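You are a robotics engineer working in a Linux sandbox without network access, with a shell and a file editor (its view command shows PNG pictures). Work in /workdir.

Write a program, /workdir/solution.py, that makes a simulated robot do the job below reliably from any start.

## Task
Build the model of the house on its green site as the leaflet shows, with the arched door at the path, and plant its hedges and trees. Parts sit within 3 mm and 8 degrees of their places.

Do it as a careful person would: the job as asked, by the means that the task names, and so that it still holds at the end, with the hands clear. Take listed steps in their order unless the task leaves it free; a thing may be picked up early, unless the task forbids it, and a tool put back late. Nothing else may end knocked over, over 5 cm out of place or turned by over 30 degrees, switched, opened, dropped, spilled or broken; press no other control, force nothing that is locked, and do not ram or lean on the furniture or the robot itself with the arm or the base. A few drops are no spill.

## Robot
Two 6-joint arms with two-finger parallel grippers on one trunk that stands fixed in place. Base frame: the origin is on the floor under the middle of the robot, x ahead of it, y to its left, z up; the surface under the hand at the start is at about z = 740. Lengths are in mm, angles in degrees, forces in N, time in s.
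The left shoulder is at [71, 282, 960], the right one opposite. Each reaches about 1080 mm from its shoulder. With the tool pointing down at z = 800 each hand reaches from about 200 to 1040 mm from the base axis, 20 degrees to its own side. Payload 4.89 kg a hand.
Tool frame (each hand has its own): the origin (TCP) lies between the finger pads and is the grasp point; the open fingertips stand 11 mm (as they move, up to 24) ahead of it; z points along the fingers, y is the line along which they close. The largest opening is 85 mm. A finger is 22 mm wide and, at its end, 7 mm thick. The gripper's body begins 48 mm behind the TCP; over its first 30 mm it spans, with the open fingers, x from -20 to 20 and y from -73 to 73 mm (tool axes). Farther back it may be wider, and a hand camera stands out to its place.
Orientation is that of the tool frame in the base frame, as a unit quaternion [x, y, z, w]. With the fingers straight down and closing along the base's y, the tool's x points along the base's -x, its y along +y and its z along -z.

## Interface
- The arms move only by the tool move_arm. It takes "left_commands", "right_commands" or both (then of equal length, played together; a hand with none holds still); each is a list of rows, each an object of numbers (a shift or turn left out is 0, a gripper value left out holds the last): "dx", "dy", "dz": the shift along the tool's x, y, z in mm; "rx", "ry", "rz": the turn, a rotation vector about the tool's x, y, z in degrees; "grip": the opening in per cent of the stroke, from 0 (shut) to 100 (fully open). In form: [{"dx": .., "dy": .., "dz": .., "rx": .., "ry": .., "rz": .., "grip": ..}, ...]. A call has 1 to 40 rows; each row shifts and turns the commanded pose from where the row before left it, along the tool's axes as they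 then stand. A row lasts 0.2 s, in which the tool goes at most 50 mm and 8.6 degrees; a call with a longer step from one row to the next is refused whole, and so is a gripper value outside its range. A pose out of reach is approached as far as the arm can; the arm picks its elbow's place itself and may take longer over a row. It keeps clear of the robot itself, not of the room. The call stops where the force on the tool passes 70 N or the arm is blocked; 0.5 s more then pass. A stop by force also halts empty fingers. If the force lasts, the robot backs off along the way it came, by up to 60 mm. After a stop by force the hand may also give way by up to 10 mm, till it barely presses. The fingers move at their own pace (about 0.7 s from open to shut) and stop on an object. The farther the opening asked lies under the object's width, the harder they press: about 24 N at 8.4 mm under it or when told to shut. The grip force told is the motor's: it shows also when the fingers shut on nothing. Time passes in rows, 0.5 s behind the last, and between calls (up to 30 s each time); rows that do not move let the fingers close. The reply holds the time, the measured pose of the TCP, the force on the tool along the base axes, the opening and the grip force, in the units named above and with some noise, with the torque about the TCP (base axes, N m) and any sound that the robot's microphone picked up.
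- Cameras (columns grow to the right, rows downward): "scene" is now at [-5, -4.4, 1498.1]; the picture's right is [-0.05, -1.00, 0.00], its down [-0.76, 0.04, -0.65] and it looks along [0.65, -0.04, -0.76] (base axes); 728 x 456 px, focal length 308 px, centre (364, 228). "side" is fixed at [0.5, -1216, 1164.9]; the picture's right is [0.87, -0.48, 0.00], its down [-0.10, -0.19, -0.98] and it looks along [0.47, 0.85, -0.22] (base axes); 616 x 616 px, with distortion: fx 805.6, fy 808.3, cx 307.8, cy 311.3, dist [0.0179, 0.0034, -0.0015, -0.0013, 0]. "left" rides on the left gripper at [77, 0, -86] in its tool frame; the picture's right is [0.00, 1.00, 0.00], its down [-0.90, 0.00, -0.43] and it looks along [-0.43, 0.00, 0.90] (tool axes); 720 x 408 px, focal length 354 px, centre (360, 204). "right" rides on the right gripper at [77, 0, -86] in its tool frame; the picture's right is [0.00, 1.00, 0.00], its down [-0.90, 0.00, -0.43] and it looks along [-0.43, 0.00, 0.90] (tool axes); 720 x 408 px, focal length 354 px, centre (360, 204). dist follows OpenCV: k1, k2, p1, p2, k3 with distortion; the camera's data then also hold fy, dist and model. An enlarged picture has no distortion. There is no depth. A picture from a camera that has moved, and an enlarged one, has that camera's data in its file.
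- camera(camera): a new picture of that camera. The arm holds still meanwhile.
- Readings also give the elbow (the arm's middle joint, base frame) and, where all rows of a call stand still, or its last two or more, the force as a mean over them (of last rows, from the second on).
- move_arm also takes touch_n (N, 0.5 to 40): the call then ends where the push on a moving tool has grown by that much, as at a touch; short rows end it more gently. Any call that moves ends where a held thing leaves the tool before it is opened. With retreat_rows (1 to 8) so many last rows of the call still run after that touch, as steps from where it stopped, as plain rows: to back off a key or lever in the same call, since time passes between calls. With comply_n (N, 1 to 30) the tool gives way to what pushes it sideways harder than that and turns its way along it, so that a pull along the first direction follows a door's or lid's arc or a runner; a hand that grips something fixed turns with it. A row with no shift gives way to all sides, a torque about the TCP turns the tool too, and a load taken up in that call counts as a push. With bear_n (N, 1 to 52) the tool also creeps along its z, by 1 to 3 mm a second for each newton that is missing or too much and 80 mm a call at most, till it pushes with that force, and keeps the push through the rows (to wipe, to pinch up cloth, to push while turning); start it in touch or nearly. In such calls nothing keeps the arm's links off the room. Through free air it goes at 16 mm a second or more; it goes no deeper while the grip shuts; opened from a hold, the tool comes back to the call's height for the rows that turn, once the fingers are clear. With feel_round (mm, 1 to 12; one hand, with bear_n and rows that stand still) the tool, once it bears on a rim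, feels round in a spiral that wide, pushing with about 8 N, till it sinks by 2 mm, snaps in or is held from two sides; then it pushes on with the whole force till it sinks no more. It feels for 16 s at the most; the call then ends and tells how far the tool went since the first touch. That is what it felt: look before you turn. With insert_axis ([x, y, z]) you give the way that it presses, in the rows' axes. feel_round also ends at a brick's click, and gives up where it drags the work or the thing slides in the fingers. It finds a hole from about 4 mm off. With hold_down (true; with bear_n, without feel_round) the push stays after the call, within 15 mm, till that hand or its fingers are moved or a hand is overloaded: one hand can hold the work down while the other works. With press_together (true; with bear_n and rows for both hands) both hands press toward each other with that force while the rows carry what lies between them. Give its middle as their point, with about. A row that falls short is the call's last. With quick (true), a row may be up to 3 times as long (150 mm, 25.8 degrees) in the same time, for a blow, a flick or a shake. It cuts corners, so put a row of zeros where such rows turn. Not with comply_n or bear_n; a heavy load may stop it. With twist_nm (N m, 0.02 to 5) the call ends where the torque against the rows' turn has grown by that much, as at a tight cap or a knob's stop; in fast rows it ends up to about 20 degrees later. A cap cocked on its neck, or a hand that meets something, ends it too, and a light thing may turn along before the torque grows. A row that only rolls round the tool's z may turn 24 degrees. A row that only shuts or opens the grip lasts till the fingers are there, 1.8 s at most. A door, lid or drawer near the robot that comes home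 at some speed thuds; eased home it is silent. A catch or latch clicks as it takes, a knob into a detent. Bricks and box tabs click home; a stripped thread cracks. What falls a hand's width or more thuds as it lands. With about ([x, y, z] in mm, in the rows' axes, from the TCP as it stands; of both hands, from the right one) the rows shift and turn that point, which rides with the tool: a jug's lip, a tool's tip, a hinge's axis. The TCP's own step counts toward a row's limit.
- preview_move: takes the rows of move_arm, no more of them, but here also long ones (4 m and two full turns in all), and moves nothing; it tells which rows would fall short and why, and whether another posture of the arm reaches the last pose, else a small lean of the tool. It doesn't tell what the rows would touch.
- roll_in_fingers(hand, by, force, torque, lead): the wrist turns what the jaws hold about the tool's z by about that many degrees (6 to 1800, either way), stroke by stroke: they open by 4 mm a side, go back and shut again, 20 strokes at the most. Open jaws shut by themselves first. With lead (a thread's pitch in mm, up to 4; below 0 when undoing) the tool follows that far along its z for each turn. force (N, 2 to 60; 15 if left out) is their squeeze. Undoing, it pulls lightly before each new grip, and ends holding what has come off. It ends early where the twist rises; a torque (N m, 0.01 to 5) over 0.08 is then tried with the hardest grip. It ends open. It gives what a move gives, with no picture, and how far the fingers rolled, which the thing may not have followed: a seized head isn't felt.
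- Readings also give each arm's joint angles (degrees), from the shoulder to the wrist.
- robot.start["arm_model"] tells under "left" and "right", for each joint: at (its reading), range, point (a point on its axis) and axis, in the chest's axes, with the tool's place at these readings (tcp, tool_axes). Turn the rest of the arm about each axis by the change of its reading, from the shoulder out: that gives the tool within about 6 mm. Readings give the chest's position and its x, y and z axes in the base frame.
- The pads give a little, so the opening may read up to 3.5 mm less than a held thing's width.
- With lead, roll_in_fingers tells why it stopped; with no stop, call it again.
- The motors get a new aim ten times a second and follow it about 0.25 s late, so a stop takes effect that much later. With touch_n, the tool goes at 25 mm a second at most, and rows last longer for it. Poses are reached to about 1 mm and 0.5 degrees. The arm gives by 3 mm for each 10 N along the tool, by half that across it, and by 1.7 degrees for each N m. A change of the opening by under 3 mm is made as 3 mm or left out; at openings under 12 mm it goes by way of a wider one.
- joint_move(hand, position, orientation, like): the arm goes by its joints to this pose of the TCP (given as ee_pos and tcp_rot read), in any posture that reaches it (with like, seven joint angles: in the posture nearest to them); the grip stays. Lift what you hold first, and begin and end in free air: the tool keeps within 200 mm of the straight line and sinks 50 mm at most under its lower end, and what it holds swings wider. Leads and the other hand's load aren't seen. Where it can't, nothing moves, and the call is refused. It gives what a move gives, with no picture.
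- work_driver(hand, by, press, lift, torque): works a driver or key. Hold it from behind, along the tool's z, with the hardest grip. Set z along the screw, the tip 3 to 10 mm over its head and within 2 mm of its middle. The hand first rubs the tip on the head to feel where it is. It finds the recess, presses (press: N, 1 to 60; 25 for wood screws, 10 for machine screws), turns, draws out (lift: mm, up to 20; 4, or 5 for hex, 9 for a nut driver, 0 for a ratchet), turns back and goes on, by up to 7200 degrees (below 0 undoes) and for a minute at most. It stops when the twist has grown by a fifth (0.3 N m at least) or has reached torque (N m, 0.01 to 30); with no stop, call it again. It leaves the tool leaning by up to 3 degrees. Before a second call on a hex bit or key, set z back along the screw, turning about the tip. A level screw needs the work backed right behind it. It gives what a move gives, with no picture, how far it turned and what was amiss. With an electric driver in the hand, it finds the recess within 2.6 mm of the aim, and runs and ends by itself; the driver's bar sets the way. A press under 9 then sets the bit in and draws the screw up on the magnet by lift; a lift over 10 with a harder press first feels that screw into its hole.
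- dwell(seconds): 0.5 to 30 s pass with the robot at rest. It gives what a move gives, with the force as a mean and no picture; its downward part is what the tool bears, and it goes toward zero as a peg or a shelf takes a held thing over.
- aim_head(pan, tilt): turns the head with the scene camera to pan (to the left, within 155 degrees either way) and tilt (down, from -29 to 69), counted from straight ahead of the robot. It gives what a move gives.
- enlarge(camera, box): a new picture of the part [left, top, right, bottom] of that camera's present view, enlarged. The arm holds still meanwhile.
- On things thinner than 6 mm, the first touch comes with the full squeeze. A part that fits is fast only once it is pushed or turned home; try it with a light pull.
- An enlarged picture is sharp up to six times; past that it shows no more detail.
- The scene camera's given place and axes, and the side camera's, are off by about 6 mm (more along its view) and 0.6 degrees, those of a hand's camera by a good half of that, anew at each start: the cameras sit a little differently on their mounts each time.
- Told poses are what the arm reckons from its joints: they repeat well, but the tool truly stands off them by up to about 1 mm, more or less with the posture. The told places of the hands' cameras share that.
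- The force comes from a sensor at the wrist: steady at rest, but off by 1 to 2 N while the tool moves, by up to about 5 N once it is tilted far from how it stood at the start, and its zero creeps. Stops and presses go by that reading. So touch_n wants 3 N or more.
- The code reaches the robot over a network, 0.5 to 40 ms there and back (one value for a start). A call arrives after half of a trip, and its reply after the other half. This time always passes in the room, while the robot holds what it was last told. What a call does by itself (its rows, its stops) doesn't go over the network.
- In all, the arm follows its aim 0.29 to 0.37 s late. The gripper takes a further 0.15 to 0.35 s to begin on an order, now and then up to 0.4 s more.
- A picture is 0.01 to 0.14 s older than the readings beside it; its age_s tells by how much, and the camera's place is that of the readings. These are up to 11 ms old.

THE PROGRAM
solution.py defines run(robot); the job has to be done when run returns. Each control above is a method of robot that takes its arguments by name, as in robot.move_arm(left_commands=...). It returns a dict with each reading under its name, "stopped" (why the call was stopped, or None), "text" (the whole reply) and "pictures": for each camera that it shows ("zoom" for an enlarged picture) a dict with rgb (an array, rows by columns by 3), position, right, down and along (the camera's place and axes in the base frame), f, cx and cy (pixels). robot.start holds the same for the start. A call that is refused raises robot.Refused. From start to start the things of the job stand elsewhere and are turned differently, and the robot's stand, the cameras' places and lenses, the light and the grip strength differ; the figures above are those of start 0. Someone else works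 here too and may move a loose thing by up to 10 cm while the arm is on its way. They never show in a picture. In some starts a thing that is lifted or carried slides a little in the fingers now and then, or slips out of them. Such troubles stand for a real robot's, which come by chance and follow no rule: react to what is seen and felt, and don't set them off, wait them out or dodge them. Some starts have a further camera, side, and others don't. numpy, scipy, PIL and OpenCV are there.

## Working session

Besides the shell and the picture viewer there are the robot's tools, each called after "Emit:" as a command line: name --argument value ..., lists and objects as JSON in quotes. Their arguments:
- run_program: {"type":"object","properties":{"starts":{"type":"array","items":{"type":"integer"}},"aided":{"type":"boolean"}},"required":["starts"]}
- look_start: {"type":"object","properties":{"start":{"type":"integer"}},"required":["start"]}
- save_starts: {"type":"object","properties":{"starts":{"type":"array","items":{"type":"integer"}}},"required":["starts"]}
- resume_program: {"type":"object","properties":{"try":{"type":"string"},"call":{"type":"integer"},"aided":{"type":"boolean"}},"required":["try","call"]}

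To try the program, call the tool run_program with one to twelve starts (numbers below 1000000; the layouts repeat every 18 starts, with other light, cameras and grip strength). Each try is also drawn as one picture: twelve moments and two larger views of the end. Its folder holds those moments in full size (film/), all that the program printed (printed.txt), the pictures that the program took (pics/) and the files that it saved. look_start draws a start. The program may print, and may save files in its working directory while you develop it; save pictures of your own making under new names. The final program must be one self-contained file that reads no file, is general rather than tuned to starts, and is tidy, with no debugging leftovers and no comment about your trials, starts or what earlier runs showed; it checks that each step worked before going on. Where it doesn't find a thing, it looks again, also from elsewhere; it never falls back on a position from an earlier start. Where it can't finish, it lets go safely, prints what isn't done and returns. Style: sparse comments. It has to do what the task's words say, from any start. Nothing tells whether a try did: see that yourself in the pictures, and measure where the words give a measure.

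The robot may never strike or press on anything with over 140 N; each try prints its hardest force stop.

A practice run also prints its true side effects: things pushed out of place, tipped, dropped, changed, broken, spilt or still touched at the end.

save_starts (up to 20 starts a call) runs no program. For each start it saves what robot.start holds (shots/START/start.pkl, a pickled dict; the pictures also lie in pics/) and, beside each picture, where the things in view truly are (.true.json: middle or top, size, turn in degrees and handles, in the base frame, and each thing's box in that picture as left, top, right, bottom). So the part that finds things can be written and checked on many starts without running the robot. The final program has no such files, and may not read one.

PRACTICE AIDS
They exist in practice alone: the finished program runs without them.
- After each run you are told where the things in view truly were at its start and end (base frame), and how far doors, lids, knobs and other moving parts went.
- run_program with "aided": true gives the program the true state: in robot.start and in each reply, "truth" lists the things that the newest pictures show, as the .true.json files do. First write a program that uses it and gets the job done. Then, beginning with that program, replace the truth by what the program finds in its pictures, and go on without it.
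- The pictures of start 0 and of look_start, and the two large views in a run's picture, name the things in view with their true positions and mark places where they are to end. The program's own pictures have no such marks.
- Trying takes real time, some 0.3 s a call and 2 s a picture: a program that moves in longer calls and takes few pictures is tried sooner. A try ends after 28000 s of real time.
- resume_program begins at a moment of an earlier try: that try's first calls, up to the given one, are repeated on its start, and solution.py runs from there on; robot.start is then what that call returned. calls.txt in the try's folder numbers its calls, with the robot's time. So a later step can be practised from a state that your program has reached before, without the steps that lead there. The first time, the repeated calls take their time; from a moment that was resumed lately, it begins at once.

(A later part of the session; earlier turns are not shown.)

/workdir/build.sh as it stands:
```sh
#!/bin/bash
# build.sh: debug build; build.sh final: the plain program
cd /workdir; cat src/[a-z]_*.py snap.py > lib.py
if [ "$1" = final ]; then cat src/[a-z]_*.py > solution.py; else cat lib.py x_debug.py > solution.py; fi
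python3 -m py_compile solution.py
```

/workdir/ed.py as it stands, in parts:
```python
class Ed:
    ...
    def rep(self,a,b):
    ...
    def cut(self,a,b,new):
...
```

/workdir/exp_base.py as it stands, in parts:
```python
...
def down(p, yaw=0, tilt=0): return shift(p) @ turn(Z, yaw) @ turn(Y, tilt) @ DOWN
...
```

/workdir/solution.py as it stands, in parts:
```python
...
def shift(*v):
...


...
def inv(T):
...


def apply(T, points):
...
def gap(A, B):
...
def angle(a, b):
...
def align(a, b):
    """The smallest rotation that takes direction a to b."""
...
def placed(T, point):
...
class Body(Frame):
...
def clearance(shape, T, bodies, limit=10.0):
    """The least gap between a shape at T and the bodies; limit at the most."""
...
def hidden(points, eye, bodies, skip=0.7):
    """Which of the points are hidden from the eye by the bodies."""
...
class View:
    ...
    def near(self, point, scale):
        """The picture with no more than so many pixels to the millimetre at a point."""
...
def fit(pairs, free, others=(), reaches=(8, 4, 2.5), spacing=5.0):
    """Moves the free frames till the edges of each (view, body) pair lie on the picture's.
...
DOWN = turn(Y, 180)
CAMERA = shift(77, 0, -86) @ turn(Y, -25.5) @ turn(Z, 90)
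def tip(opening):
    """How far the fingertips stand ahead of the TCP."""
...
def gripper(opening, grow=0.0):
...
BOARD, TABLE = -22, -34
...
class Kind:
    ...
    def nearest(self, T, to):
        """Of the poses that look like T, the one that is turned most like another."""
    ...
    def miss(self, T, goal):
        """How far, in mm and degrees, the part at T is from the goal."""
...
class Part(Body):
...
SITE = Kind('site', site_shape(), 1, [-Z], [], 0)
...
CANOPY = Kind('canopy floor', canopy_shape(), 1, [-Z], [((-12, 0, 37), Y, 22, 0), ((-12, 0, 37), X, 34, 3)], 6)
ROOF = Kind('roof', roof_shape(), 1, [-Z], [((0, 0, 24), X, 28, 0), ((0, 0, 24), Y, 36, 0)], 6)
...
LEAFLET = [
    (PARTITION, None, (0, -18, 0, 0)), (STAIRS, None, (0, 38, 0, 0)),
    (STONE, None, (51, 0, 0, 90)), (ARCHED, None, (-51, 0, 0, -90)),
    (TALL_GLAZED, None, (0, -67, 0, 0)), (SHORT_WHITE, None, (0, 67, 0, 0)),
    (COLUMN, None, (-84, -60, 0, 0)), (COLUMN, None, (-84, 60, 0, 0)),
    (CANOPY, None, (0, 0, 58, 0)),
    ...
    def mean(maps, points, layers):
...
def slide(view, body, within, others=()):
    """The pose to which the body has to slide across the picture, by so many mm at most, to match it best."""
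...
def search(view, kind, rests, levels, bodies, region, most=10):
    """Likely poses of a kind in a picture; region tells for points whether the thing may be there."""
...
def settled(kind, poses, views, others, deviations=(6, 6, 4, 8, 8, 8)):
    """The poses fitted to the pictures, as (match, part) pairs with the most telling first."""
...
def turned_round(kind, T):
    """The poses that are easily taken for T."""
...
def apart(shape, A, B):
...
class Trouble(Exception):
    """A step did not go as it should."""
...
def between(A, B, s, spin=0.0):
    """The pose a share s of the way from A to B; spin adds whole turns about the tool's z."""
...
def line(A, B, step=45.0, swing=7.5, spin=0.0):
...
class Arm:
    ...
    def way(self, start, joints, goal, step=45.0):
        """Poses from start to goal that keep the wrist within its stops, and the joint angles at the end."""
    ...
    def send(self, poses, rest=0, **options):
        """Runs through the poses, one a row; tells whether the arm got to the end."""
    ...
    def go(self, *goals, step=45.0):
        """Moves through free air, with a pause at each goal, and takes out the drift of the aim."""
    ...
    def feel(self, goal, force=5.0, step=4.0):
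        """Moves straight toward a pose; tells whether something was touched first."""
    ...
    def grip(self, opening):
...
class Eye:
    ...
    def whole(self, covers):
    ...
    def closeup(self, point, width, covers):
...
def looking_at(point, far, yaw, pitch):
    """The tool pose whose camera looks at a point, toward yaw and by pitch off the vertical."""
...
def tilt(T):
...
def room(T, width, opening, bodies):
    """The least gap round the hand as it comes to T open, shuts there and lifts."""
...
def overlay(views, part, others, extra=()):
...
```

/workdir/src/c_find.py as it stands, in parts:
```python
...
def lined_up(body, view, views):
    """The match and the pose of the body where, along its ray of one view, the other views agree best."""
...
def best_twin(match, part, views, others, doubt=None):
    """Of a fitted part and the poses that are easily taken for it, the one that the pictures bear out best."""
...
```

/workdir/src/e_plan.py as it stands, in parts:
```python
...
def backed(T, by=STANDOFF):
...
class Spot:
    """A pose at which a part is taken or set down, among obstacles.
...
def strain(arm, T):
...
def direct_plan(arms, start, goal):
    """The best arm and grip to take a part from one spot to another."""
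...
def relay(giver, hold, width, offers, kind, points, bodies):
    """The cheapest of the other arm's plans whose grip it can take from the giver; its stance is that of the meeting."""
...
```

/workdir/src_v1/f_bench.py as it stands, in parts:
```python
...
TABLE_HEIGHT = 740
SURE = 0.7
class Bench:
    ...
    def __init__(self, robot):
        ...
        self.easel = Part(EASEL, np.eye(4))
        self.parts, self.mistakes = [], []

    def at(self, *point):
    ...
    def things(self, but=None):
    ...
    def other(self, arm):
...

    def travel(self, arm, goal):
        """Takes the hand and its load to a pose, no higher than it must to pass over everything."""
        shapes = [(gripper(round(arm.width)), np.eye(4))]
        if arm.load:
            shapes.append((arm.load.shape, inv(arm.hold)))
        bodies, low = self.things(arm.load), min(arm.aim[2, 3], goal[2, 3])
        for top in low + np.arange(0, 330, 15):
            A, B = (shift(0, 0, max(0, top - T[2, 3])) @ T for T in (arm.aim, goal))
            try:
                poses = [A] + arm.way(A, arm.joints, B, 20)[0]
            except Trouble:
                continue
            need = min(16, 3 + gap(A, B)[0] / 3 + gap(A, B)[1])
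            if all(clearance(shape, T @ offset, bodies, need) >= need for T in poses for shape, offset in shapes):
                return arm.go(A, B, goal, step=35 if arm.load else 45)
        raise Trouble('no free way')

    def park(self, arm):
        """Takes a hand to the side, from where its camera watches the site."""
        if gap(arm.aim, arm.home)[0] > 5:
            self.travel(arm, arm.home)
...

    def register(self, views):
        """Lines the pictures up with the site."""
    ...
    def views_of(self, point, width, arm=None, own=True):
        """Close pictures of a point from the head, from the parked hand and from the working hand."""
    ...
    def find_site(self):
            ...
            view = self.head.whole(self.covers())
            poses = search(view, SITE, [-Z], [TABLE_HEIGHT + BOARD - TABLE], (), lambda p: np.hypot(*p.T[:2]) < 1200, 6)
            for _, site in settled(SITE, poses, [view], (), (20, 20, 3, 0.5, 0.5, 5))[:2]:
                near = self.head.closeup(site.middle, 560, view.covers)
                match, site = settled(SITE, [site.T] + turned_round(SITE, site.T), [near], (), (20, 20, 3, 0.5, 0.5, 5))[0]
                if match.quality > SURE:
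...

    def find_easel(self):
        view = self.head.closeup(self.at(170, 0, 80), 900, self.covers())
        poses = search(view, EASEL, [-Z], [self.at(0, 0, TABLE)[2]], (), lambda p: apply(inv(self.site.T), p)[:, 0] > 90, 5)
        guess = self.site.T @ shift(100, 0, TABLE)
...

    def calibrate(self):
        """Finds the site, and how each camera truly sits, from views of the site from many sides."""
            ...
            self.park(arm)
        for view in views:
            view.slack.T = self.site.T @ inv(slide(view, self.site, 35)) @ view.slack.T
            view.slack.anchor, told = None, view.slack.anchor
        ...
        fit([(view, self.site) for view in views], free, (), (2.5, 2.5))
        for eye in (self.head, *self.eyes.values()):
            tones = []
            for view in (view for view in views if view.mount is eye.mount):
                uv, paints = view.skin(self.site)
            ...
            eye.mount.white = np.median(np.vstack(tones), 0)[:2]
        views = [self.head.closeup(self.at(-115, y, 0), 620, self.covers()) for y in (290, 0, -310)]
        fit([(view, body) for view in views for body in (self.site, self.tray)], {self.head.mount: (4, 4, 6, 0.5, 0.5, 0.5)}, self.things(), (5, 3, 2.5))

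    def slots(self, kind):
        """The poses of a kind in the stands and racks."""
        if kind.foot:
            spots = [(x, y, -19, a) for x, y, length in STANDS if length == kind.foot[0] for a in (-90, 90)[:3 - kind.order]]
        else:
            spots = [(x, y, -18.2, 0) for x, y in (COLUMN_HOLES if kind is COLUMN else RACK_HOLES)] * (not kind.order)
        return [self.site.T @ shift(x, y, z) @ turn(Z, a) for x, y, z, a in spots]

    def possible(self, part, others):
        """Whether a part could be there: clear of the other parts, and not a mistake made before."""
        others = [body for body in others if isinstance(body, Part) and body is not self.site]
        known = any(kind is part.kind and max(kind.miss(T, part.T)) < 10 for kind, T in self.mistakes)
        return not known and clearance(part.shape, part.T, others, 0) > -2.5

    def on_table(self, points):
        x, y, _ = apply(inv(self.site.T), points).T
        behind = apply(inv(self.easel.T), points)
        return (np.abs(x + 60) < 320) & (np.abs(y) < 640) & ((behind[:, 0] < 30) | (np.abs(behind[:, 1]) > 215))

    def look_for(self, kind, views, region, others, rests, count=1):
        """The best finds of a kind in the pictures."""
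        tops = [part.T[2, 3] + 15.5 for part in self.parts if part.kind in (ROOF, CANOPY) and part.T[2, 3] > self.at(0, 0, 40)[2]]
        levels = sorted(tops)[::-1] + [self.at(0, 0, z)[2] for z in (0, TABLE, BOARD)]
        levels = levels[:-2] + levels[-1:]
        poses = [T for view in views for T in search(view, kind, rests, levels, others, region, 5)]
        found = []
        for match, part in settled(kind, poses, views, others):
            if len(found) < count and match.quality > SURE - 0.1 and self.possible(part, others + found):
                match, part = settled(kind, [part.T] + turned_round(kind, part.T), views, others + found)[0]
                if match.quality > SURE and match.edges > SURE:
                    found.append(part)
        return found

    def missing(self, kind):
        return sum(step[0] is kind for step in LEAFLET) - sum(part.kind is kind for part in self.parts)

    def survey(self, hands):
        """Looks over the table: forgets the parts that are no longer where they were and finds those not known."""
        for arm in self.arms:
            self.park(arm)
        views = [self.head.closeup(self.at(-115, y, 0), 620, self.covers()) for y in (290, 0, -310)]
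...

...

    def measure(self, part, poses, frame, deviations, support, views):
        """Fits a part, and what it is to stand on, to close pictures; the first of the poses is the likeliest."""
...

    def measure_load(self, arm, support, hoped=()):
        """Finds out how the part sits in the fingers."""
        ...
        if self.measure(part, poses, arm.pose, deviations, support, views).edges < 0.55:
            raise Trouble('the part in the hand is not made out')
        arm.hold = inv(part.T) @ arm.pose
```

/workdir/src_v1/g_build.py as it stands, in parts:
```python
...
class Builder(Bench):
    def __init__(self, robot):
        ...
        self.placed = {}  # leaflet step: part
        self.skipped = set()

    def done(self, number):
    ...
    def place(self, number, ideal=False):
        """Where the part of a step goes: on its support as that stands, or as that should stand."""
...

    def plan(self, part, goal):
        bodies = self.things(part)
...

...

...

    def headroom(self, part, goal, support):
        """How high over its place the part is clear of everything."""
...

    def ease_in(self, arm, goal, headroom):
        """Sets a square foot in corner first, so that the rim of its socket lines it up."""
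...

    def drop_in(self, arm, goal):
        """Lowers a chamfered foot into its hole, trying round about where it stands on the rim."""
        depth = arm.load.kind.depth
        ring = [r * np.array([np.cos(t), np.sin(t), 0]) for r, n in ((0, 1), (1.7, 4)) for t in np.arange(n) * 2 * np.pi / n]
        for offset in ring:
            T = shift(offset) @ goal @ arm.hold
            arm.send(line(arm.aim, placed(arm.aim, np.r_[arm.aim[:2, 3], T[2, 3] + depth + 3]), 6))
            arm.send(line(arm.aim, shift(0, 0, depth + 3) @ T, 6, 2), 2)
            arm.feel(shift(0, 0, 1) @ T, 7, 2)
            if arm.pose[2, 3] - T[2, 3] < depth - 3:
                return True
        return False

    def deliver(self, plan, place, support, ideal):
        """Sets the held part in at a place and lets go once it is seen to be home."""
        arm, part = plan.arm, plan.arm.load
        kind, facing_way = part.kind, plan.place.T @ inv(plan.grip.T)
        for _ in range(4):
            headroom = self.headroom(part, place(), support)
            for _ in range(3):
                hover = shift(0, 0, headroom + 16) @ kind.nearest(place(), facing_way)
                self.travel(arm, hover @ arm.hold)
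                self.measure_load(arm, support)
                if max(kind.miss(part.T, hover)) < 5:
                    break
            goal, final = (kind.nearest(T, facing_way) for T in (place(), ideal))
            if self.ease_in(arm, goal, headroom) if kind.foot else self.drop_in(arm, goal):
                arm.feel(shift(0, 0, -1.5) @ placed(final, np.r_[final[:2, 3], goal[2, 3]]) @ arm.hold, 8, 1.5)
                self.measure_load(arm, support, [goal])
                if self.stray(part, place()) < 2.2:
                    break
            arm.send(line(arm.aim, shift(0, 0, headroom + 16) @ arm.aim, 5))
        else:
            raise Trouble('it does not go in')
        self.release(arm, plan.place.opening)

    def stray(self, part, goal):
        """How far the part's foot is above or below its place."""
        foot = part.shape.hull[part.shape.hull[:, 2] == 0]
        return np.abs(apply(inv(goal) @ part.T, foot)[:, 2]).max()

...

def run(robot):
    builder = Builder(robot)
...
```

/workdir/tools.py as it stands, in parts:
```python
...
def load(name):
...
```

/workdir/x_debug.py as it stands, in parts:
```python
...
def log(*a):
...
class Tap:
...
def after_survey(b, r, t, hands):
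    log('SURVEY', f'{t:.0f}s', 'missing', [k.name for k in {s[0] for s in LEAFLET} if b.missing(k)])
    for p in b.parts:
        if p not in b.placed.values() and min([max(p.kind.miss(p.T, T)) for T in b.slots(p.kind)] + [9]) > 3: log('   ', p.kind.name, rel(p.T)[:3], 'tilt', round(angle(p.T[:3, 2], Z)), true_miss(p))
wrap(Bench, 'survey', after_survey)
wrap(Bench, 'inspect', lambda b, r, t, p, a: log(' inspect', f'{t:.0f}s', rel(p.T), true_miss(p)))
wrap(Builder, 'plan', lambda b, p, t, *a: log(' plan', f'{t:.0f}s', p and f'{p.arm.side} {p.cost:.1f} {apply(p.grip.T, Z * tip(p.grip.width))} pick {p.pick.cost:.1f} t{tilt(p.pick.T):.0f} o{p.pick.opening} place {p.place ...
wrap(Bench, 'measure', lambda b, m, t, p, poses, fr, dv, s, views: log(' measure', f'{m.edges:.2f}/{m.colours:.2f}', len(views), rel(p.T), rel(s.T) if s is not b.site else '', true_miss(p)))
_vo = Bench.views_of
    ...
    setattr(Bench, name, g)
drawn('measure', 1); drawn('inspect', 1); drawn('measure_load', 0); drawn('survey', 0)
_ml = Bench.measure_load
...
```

```bash
cd /workdir; cat > t.py <<'EOF'
from ed import Ed
with Ed('src/f_bench.py') as e:
    e.cut("    def travel(self","    def park(",'''    def travel(self, arm, goal):
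        """Takes the hand and its load to a pose, no higher than it must to pass over everything."""
        shapes = [(gripper(round(arm.width)), np.eye(4))] + ([(arm.load.shape, inv(arm.hold))] if arm.load else [])
        bodies, start = self.things(arm.load) + self.other(arm).bodies()[-2:], arm.aim
        need = min(16, 3 + gap(start, goal)[0] / 3 + gap(start, goal)[1])
        for share, top in itertools.product((0, 0.3), min(start[2, 3], goal[2, 3]) + np.arange(0, 330, 15)):
            stops = [(start, 60), (between(start, goal, share), 330), (between(start, goal, 1 - share), 330), (goal, 60)]
            route = [shift(0, 0, np.clip(top - T[2, 3], 0, most)) @ T for T, most in (stops if share else stops[1:3])]
            try:
                poses, joints = route[:1], arm.way(start, arm.joints, route[0])[1]
                for A, B in zip(route, route[1:]):
                    more, joints = arm.way(A, joints, B, 20)
                    poses += more
            except Trouble:
                continue
            if all(clearance(shape, T @ offset, bodies, need) >= need for T in poses for shape, offset in shapes):
                return arm.go(*route, goal, step=35 if arm.load else 45)
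        raise Trouble('there is no free way')

''')
    e.rep("match, site = settled(SITE, [site.T] + turned_round(SITE, site.T), [near]","match, site = settled(SITE, [site.T, site.T @ SITE.twins[0]], [near]")
    e.rep("[TABLE_HEIGHT + BOARD - TABLE], ()","TABLE_HEIGHT + BOARD - TABLE, ()")
    e.rep("[self.at(0, 0, TABLE)[2]], ()","self.at(0, 0, TABLE)[2], ()")
    e.cut("        for view in views:\n            view.slack.T = self.site.T @ inv(slide","        for eye in (self.head, *self","""        for _ in range(2):
            shares = [self.sight(view) for view in views]
            good = [view for view, share in zip(views, shares) if share > 0.85 * max(shares)]
            free = {self.site: (20, 20, 20, 0.02, 0.02, 3), **{view.slack: view.play / 2 for view in good}}
            free.update({view.mount: (4, 4, 6, 0.5, 0.5, 0.5) for view in good})
            fit([(view, self.site) for view in good], free, (), (2.5, 2.5))
""")
    e.rep("for view in (view for view in views if view.mount is eye.mount):","for view in (view for view in good if view.mount is eye.mount):")
    e.rep('''    def calibrate(self):''','''    def sight(self, view):
        """Moves a picture's camera freely till the site fits; tells what share of its edges do."""
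        told, tried = view.slack.anchor, []
        view.slack.T, view.slack.anchor = told, None
        for T in (told, self.site.T @ inv(slide(view, self.site, 35)) @ told):
            view.slack.T = T
            for scale, reaches in ((0.5, (6, 4, 2.5)), (2.6, (4, 2.5))):
                result = fit([(view.near(self.site.middle, scale), self.site)], {view.slack: (10, 10, 15, 2, 2, 2)}, (), reaches)
            tried.append((result.share(), view.slack.T))
        (share, view.slack.T), view.slack.anchor = max(tried, key=lambda pair: pair[0]), told
        return share

    def calibrate(self):''')
    e.cut("        views = [self.head.closeup(self.at(-115, y, 0), 620, self.covers()) for y in (290, 0, -310)]\n        fit(","    def slots(",'''        pairs = [(view, body) for view in self.overview() for body in (self.site, self.tray)]
        fit(pairs, {self.head.mount: (4, 4, 6, 0.5, 0.5, 0.5)}, self.things(), (5, 3, 2.5))
        for eye in self.eyes.values():
            view = eye.closeup(self.site.middle, 620, self.covers())
            self.sight(view)
            self.register([view])
            eye.parked = inv(view.slack.anchor) @ view.slack.T

    def overview(self):
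        return [self.head.closeup(self.at(-115, y, 0), 620, self.covers()) for y in (290, 0, -310)]

''')
    e.cut("    def possible(self","    def on_table",'''    def doubt(self, part, others):
        """How unlikely a pose is because the part would stick in other things or float, or was seen there in error before."""
        kind = part.kind
        socketed = any(kind.miss(part.T, T)[0] < 5 for T in self.slots(kind))
        parts = [body for body in others if body in self.parts and not (socketed and body.kind in (CANOPY, ROOF))]
        free = 0 if socketed else clearance(part.shape, part.T, others, 25)
        known = any(kind is other and max(kind.miss(T, part.T)) < 10 for other, T in self.mistakes)
        return 0.25 * (clearance(part.shape, part.T, parts, 0) < -2.6) + 0.02 * max(0, -free - 2) + 0.015 * max(0, free - 4) + 0.1 * known

''')
    e.cut("    def look_for(self","    def missing(",'''    def look_for(self, kind, views, searched, region, ways, bar):
        """Takes note of the missing parts of a kind that the pictures show well enough; ways lists sets of directions down."""
        others, poses, floor = self.things(), [], self.at(0, 0, BOARD)[2]
        for view, downs in itertools.product(searched, ways):
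            if downs is kind.any_way:
                found = [lined_up(Body(kind.shape, T), view, views) for T in search(view, kind, downs, floor, others, region, 25)]
                poses += [T for _, T in sorted(found, key=lambda pair: -pair[0])[:8]]
            else:
                poses += search(view, kind, downs, floor, others, region, 5)
        for match, part in settled(kind, poses, views, others, doubt=self.doubt)[:8]:
            if self.missing(kind) and match.quality > bar - 0.1 and self.doubt(part, self.things()) < 0.2:
                match, part = best_twin(match, part, views, self.things(), self.doubt)
                if match.quality > bar and match.edges > SURE:
                    self.parts.append(part)

''')
    e.cut("    def survey(self","    def measure(self",'''    def covered(self, part):
        """Whether the part is built in, under others."""
        return False

    def survey(self, hands):
        """Looks over the table: forgets the parts that are no longer where they were and finds those not known."""
        for arm in self.arms:
            self.park(arm)
        views = self.overview()
        for arm in self.arms if hands else ():
            for x, y in ((-130, 40), (-90, 320)):
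                self.travel(arm, looking_at(self.at(x, y * arm.outward, BOARD), 400, 0, 20))
                views.append(self.eyes[arm].whole(self.covers()))
            self.park(arm)
        self.register(views)
        for part in [part for part in self.parts if not self.covered(part)]:
            match = settled(part.kind, [part.T], views, self.things(part), (1, 1, 1, 1, 1, 1))[0][0]
            if match.length > 60 and match.quality < SURE - 0.08:
                self.lose(part)
        kinds = sorted(dict.fromkeys(step[0] for step in LEAFLET), key=lambda kind: -kind.shape.radius)
        slots = [Part(kind, T) for kind in kinds for T in self.slots(kind)]
        for x in sorted({round(part.T[0, 3]) for part in slots}):
            row = [pair for part in slots if round(part.T[0, 3]) == x and self.missing(part.kind)
                   for pair in settled(part.kind, [part.T], views, self.things(), (0.5, 0.5, 0.3, 1, 1, 0.3))]
            for match, part in sorted(row, key=lambda pair: -pair[0].quality):
                if self.missing(part.kind) and match.quality - self.doubt(part, self.things()) > SURE + 0.06:
                    self.parts.append(part)
        for usual, kind in itertools.product((True, False), kinds):
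            if self.missing(kind):
                rests = kind.rests[:1 if kind.order else 2] if usual else kind.rests
                self.look_for(kind, views, views, self.on_table, [rests], SURE + (0.12 if usual else 0.05))

    def lose(self, part):
        self.parts.remove(part)
        self.lost.append((part.kind, part.middle))

    def hunt(self, kind, point):
        """Looks from several sides for a part that may lie any way up near a point."""
        point = np.r_[point[:2], self.at(0, 0, 0)[2]]
        for arm in self.arms:
            self.park(arm)
        views = self.views_of(point, 480)
        arm = min(self.arms, key=lambda arm: strain(arm, shift(point)))
        for choices in ([(0, 8), (0, 20), (0, 35)], [(yaw * arm.outward, 35) for yaw in (-90, 90, -45)]):
            pose = next((T for T in (looking_at(point, 380, *choice) for choice in choices) if arm.reaches(T, self.things())), None)
            if pose is not None:
                self.travel(arm, pose)
                views += self.register([self.eyes[arm].whole(self.covers())])
        self.park(arm)

        def nearby(points):
            return np.linalg.norm((points - point)[:, :2], axis=1) < 190
        self.look_for(kind, views, views[:1] + views[-2:], nearby, [kind.rests], SURE + 0.16)
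        if self.missing(kind):
            self.look_for(kind, views, views[:1] + views[-2:], nearby, [kind.rests, kind.any_way], SURE + 0.02)

    def inspect(self, part, arm):
        """Measures a loose part from close by, and follows it if it has been moved a little."""
        kind, others = part.kind, self.things(part)
        views = self.views_of(part.middle, 330, arm)
        poses = [part.T] + [slide(view, part, within, others) for view in (views[0], views[-1]) for within in (14, 110)]
        poses = [T for k, T in enumerate(poses) if all(apart(part.shape, T, other) > 2 for other in poses[:k])]
        match, best = best_twin(*settled(kind, poses, views, others, (4, 4, 4, 5, 5, 5), self.doubt)[0], views, others, self.doubt)
        if match.quality < SURE + (-0.04 if max(kind.miss(best.T, part.T)) < 5 else 0.06):
            self.lose(part)
            raise Trouble('it is not where it was')
        part.T = kind.nearest(best.T, part.T)

''')
    e.rep("self.parts, self.mistakes = [], []","self.parts, self.lost, self.mistakes = [], [], []")
    e.rep("raise Trouble('the part in the hand is not made out')","raise Trouble('it cannot be made out in the hand')")
with Ed('src/g_build.py') as e:
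    e.rep("        self.skipped = set()\n","")
    e.cut("    def plan(self","    def headroom(",'''    def slots(self, kind):
        numbers = [n for n, step in enumerate(LEAFLET) if step[0] is kind and all(self.done(m) for m in range(min(n, 14)))]
        return super().slots(kind) + [self.place(n) for n in numbers]

    def covered(self, part):
        built = [other for n, other in self.placed.items() if self.done(n) and other is not part]
        return part in self.placed.values() and clearance(part.shape, shift(0, 0, 14) @ part.T, built, 0) < -1.5

    def blind(self, arm, part, hold, width, T):
        """How many of the three cameras would not see the foot of the part, held with the tool at T."""
        body = Body(part.shape, T @ inv(hold))
        covers, foot = self.things(part) + [Body(gripper(width, 3.0), T)], apply(body.T, [Z * 8])
        eyes = [self.head.view.eye, apply(self.other(arm).home, CAMERA[:3, 3])]
        own = hidden(foot, apply(T, CAMERA[:3, 3]), covers + [body], 9)[0]
        return int(own) + sum(int(hidden(foot, eye, covers)[0]) for eye in eyes)

    def target(self, part, goal):
        def unseen(arm, hold, width, T):
            return 2 * max(0, self.blind(arm, part, hold, width, shift(0, 0, 30) @ T) - 1) ** 2
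        return Spot(part.kind, goal, self.things(part), (8,), unseen)

    def pass_on(self, giver, hold, width, part, offers):
        points = [self.at(x, y, z) for z in range(30, 230, 20) for x in (-120, -40, -180) for y in (230, -250, 0, 330, -350)]
        return relay(giver, hold, width, offers, part.kind, np.array(points), self.things(part))

    def plan(self, part, goal):
        """How to take the part up: in a grip that suits the goal or else one from which the other hand can take it."""
        start, end = Spot(part.kind, part.T, self.things(part), (10, 16, 24)), self.target(part, goal)
        if plan := direct_plan(self.arms, start, end):
            return plan
        offers = {arm: end.plans(self.other(arm), -X) for arm in self.arms}
        plans = [plan for arm in self.arms if offers[arm] for plan in start.plans(arm, 3 * arm.aim[:3, 0])]
        for plan in sorted(plans, key=lambda plan: plan.cost + offers[plan.arm][0].cost):
            if self.pass_on(plan.arm, plan.grip.T, plan.grip.width, part, offers[plan.arm]):
                return plan
        raise Trouble('no grip suits')

    def approach(self, plan):
        arm, above = plan.arm, backed(plan.stance.T)
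        wide = 85 if clearance(gripper(85), above, self.things(), 6) >= 6 else plan.stance.opening
        if abs(arm.width - wide) > 3:
            arm.grip(wide)
        self.travel(arm, above)

    def grasp(self, plan, part):
        """Closes in on the part from the stand-off; close to the ground, the fingers feel for that first."""
        arm, (_, T, opening) = plan.arm, plan.stance
        arm.grip(opening)
        self.travel(arm, backed(T))
        ground = [self.site, self.tray, self.table]
        sink = next((d for d in np.arange(0, 7, 0.25) if clearance(gripper(opening), backed(T, -d), ground, 0.1) < 0.1), None)
        if sink is not None and plan.grip.width > opening - 25 > -20:
            touched = arm.feel(backed(T, -sink - 3), 5, 3)
            T, short = (backed(arm.pose, sink), (inv(T) @ arm.pose)[2, 3] < sink - 3.5) if touched else (T, False)
        else:
            touched = arm.feel(T, 6)
            T, short = (backed(arm.pose, 1), gap(arm.pose, T)[0] > 4) if touched else (T, False)
        if not short:
            arm.send(line(arm.aim, T, 4), 1)
            arm.grip(0)
        if short or not -5 < arm.width - plan.grip.width < 2.5:
            arm.grip(opening)
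            arm.send(line(arm.aim, backed(plan.stance.T), 8), 1)
            raise Trouble('the fingers met something' if short else 'the grip missed')
        arm.load, arm.hold = part, plan.grip.T

    def pick(self, part, goal):
        """Takes the part up, once a look from close by bears out where it lies."""
        arm = None
        for _ in range(6):
            plan = self.plan(part, goal)
            if plan.arm is arm and not moved and max(gap(arm.aim, backed(plan.stance.T))) < 20:
                self.grasp(plan, part)
                arm.send(line(arm.aim, shift(0, 0, 30) @ arm.aim, 5), 1)
                return arm
            arm, before = plan.arm, part.T
            self.park(self.other(arm))
            self.approach(plan)
            self.inspect(part, arm)
            moved = max(part.kind.miss(before, part.T)) > 20
        raise Trouble('it does not keep still')

    def hand_over(self, giver, goal):
        """Lets the other hand take the part in a grip that suits the goal."""
        part, taker, width = giver.load, self.other(giver), round(giver.width)
        offers = self.target(part, goal).plans(taker, -X)
        for _ in range(3):
            plan = self.pass_on(giver, giver.hold, width, part, offers)
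            if not plan:
                raise Trouble('it sits badly in the fingers')
            shown = plan.stance.T @ inv(plan.grip.T)
            self.travel(giver, shown @ giver.hold)
            self.measure_load(giver, self.site)
            if max(gap(part.T, shown)) < 5:
                break
        self.approach(plan._replace(stance=plan.stance._replace(T=part.T @ plan.grip.T)))
        self.measure_load(giver, self.site)
        self.grasp(plan._replace(stance=plan.stance._replace(T=part.T @ plan.grip.T)), part)
        self.release(giver, min(85, width + 12))
        self.park(giver)
        return taker

    def put_down(self, arm):
        """Lays the held part on a free spot and lets go."""
        part, bodies, width = arm.load, self.things(arm.load), round(arm.width)
        turns = [align(part.T[:3, :3] @ rest, -Z) @ placed(part.T, (0, 0, 0)) for rest in part.kind.rests]
        turns = [R for R in turns if tilt(R @ arm.hold) < 50] + [placed(part.T, (0, 0, 0))]
        points = [self.at(x, y, BOARD) for x in range(-190, 60, 30) for y in range(-360, 420, 30)]
        for R, point in itertools.product(turns, sorted(points, key=lambda p: np.linalg.norm(p - part.middle))):
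            hull = apply(R, part.shape.hull)
            T = placed(R, point - np.r_[hull[:, :2].mean(0), hull[:, 2].min() - 2])
            if clearance(part.shape, T, [body for body in bodies if body is not self.tray], 12) >= 12 and clearance(part.shape, T, bodies, 1) >= 1:
                if room(T @ arm.hold, width, min(85, width + 16), bodies) > 1 and arm.reaches(backed(T @ arm.hold), bodies):
                    self.travel(arm, shift(0, 0, 30) @ T @ arm.hold)
                    break
        arm.feel(shift(0, 0, self.at(0, 0, TABLE)[2] - arm.aim[2, 3]) @ arm.aim, 4, 3)
        self.release(arm, min(85, width + 16))
        self.lose(part)

''')
    e.cut("    def drop_in(","def run(",'''    def drop_in(self, arm, goal):
        """Lowers a chamfered foot into its hole, trying round about where it stands on the rim."""
        depth = arm.load.kind.depth
        ring = [r * np.array([np.cos(t), np.sin(t), 0]) for r, n in ((0, 1), (1.7, 4)) for t in np.arange(n) * 2 * np.pi / n]
        for offset in ring:
            T = shift(offset) @ goal @ arm.hold
            over = shift(0, 0, depth + 3) @ T
            if offset.any():
                arm.send(line(arm.aim, shift(0, 0, 4) @ arm.aim, 4))
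            if arm.send(line(arm.aim, over, 5, 2) + [over] * 2, touch_n=10):
                arm.feel(shift(0, 0, 1) @ T, 7, 2)
            if arm.pose[2, 3] - T[2, 3] < depth - 3:
                return True
        return False

    def hover(self, arm, place, support):
        """Holds the part, freshly measured, over its place; gives the arm that has it by then, and its stance there."""
        part, facing_way, shown = arm.load, -X, False
        for _ in range(8):
            stance = self.target(part, place()).stance(arm, arm.hold, round(arm.width), 45, facing_way)
            if not stance:
                arm, facing_way, shown = self.hand_over(arm, place()), -X, False
                continue
            over = shift(0, 0, self.headroom(part, place(), support) + 16) @ stance.T
            if not shown and not part.kind.order:
                raised = (shift(0, 0, z) @ over for z in range(0, 130, 25))
                T = min(raised, key=lambda T: max(1, self.blind(arm, part, arm.hold, round(arm.width), T)) + 3 * (not arm.reaches(T)))
            else:
                T = over
            self.travel(arm, T)
            before, facing_way, shown = part.T, 10 * arm.aim[:3, 0], True
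            self.measure_load(arm, support)
            if max(gap(T, over)) < 1 and max(part.kind.miss(part.T, before)) < 5:
                return arm, stance
        raise Trouble('it does not keep still in the fingers')

    def deliver(self, arm, place, support, ideal):
        """Sets the held part in at a place and lets go once it is seen to be home."""
        part, kind = arm.load, arm.load.kind
        for _ in range(4):
            arm, stance = self.hover(arm, place, support)
            headroom = self.headroom(part, place(), support)
            goal, final = (kind.nearest(T, part.T) for T in (place(), ideal))
            if self.ease_in(arm, goal, headroom) if kind.foot else self.drop_in(arm, goal):
                arm.feel(shift(0, 0, -1.5) @ placed(final, np.r_[final[:2, 3], goal[2, 3]]) @ arm.hold, 8, 1.5)
                self.measure_load(arm, support, [goal])
                foot = part.shape.hull[part.shape.hull[:, 2] == 0]
                if apply(inv(place()) @ part.T, foot)[:, 2].max() < 2.2:
                    self.release(arm, stance.opening)
                    return arm
            arm.send(line(arm.aim, shift(0, 0, headroom + 16) @ arm.aim, 5))
        raise Trouble('it does not go in')

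    def release(self, arm, opening):
        arm.grip(opening)
        arm.load = None
        arm.send(line(arm.aim, backed(arm.aim), 8), 1)

    def loose_parts(self, kind):
        return [part for part in self.parts if part.kind is kind and part not in self.placed.values()]

    def find(self, kind):
        """Makes sure that a loose part of the kind is known, looking ever more widely."""
        if not self.loose_parts(kind):
            self.survey(True)
        for x, y in itertools.product((-150, 60), (0, 240, -240, 480, -480)):
            if not self.loose_parts(kind):
                self.hunt(kind, self.at(x, y, 0))
        if not self.loose_parts(kind):
            raise Trouble('it is not to be seen')

    def carry_out(self, number):
        kind, under, _ = LEAFLET[number]
        support, ideal = self.support(under), self.place(number, True)
        self.find(kind)
        part = min(self.loose_parts(kind), key=lambda part: np.linalg.norm(part.middle - ideal[:3, 3]))
        far, turned = kind.miss(part.T, ideal)
        arm = None
        if far > 2.5 or turned > 5:
            arm = self.deliver(self.pick(part, ideal), lambda: self.place(number), support, ideal)
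        views, poses = self.views_of(part.middle, 300, arm), [kind.nearest(self.place(number), part.T), part.T]
        match = self.measure(part, poses, part.T, (1.5, 1.5, 1, 2, 2, 2), support, views)
        far, turned = kind.miss(part.T, ideal)
        if match.edges < SURE - 0.05 or far > 2.5 or turned > 6:
            self.lose(part)
            raise Trouble('it does not sit right')
        part.T = kind.nearest(part.T, ideal)
        self.placed[number] = part

    def recover(self):
        """Frees the hands and finds out where things are now."""
        for arm in self.arms:
            if arm.load:
                self.put_down(arm)
            if gap(arm.aim, arm.home)[0] > 5 and arm.aim[2, 3] < self.at(0, 0, 160)[2]:
                arm.feel(shift(0, 0, 50) @ arm.aim, 20, 5)
        for _ in range(2):
            while self.lost:
                kind, point = self.lost.pop()
                if self.missing(kind):
                    self.hunt(kind, point)
            if not _:
                self.survey(False)

    def assemble(self):
        tries, upset = Counter(), False
        while todo := [number for number in range(len(LEAFLET)) if not self.done(number)]:
            try:
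                if upset:
                    self.recover()
                    upset = False
                    continue
                self.carry_out(todo[0])
                if len(todo) == 1:
                    self.recover()
            except Trouble as trouble:
                print(f'{LEAFLET[todo[0]][0].name}: {trouble}')
                if isinstance(trouble, Dropped):
                    self.lose(trouble.part)
                tries[todo[0]], upset = tries[todo[0]] + 1, True
                if tries[todo[0]] > 6:
                    raise


''')
with Ed('x_debug.py') as e:
    e.cut("wrap(Builder, 'plan'","wrap(Bench, 'measure'",'''def show(p): return p and f'{p.arm.side} {p.cost:.1f} {apply(p.grip.T, Z * tip(p.grip.width))} w{p.grip.width} stance {p.stance.cost:.1f} t{tilt(p.stance.T):.0f} o{p.stance.opening}'
wrap(Builder, 'plan', lambda b, p, t, *a: log(' plan', f'{t:.0f}s', show(p)))
wrap(Builder, 'pass_on', lambda b, p, t, *a: p and log(' relay', f'{t:.0f}s', show(p), rel(p.stance.T)[:3]))
wrap(Builder, 'put_down', lambda b, p, t, *a: log('PUT DOWN'))
def after_hunt(b, r, t, kind, point):
    log('HUNT', f'{t:.0f}s', kind.name, 'missing', b.missing(kind), *[(rel(shift(p.middle))[:3], round(angle(p.T[:3, 2], Z)), true_miss(p)) for p in b.parts[-1:] if p.kind is kind])
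    cv2.imwrite(f'o/{Tap.n}.jpg', overlay(LAST[:1] + LAST[-2:], b.parts[-1], b.things()))
wrap(Bench, 'hunt', after_hunt)
''')
    e.rep("drawn('survey', 0)","drawn('survey', 0); drawn('hunt', 0)")
    e.rep("    for p in b.parts:\n        if p not in","    for p in b.parts if not b.placed else ():\n        if p not in")
    e.rep("rel(p.T)[:3], 'tilt'","rel(shift(p.middle))[:3], 'tilt'")
EOF
python3 t.py; ./build.sh; python3 -m pyflakes solution.py 2>/dev/null | head; cat m3.py
```

```text
from dev import *
stats,cal=pickle.load(open('colours.pkl','rb'))
ims=[]
for k in map(int,sys.argv[1:]):
    parts,S=truth(k); d=folder(k); m=Mount(cal[k])
    site=Body(site_shape(),S); tray=Body(tray_shape(),None,site)
    vs=[View(load(d+f'S{i}'),m) for i in range(3)]
    uv,p=vs[1].skin(site); m.white=np.median(vs[1].sample(vs[1].tones,uv[p=='white']),0)[:2]
    fixed=[Body(kd.shape,T) for kd,T,tilt in parts if kd.foot and kd is not HEDGE or kd is COLUMN]
    world=[site,tray]+fixed
    print(k,'slots',np.array([Match(b,vs,world).quality for b in fixed]))
    region=lambda P:(np.abs(apply(inv(S),P)[:,:2]-[-75,-10])<[290,560]).all(1)
    for kind in (STAIRS,CANOPY,ROOF,CHIMNEY,HEDGE,ROUND_TREE,CYPRESS):
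        t=time.time(); out=[]
        for v in vs:
            for T in search(v,kind,kind.rests[:2 if not kind.order else 1],S[2,3]+np.array([0,BOARD]),world,region,5):
                b=Body(kind.shape,T); q=refine(b,vs,world,(6,6,4,8,8,8)); out.append((q,b))
        out.sort(key=lambda o:-o[0].evidence); line=[]; shown=[]
        for q,b in out:
            if any(np.all(np.array(kind.miss(b.T,T))<(8,15)) for T in shown): continue
            shown.append(b.T); miss=min([kind.miss(b.T,T) for kd,T,_ in parts if kd is kind] or [(-1,-1)])
            line.append(f'{q.edges:.2f}/{q.colours:.2f} e{q.evidence:.1f} ({miss[0]:.0f},{miss[1]:.0f})')
        print('  ',kind.name[:7].ljust(7),f'{time.time()-t:.1f}s',' | '.join(line[:4]))
```

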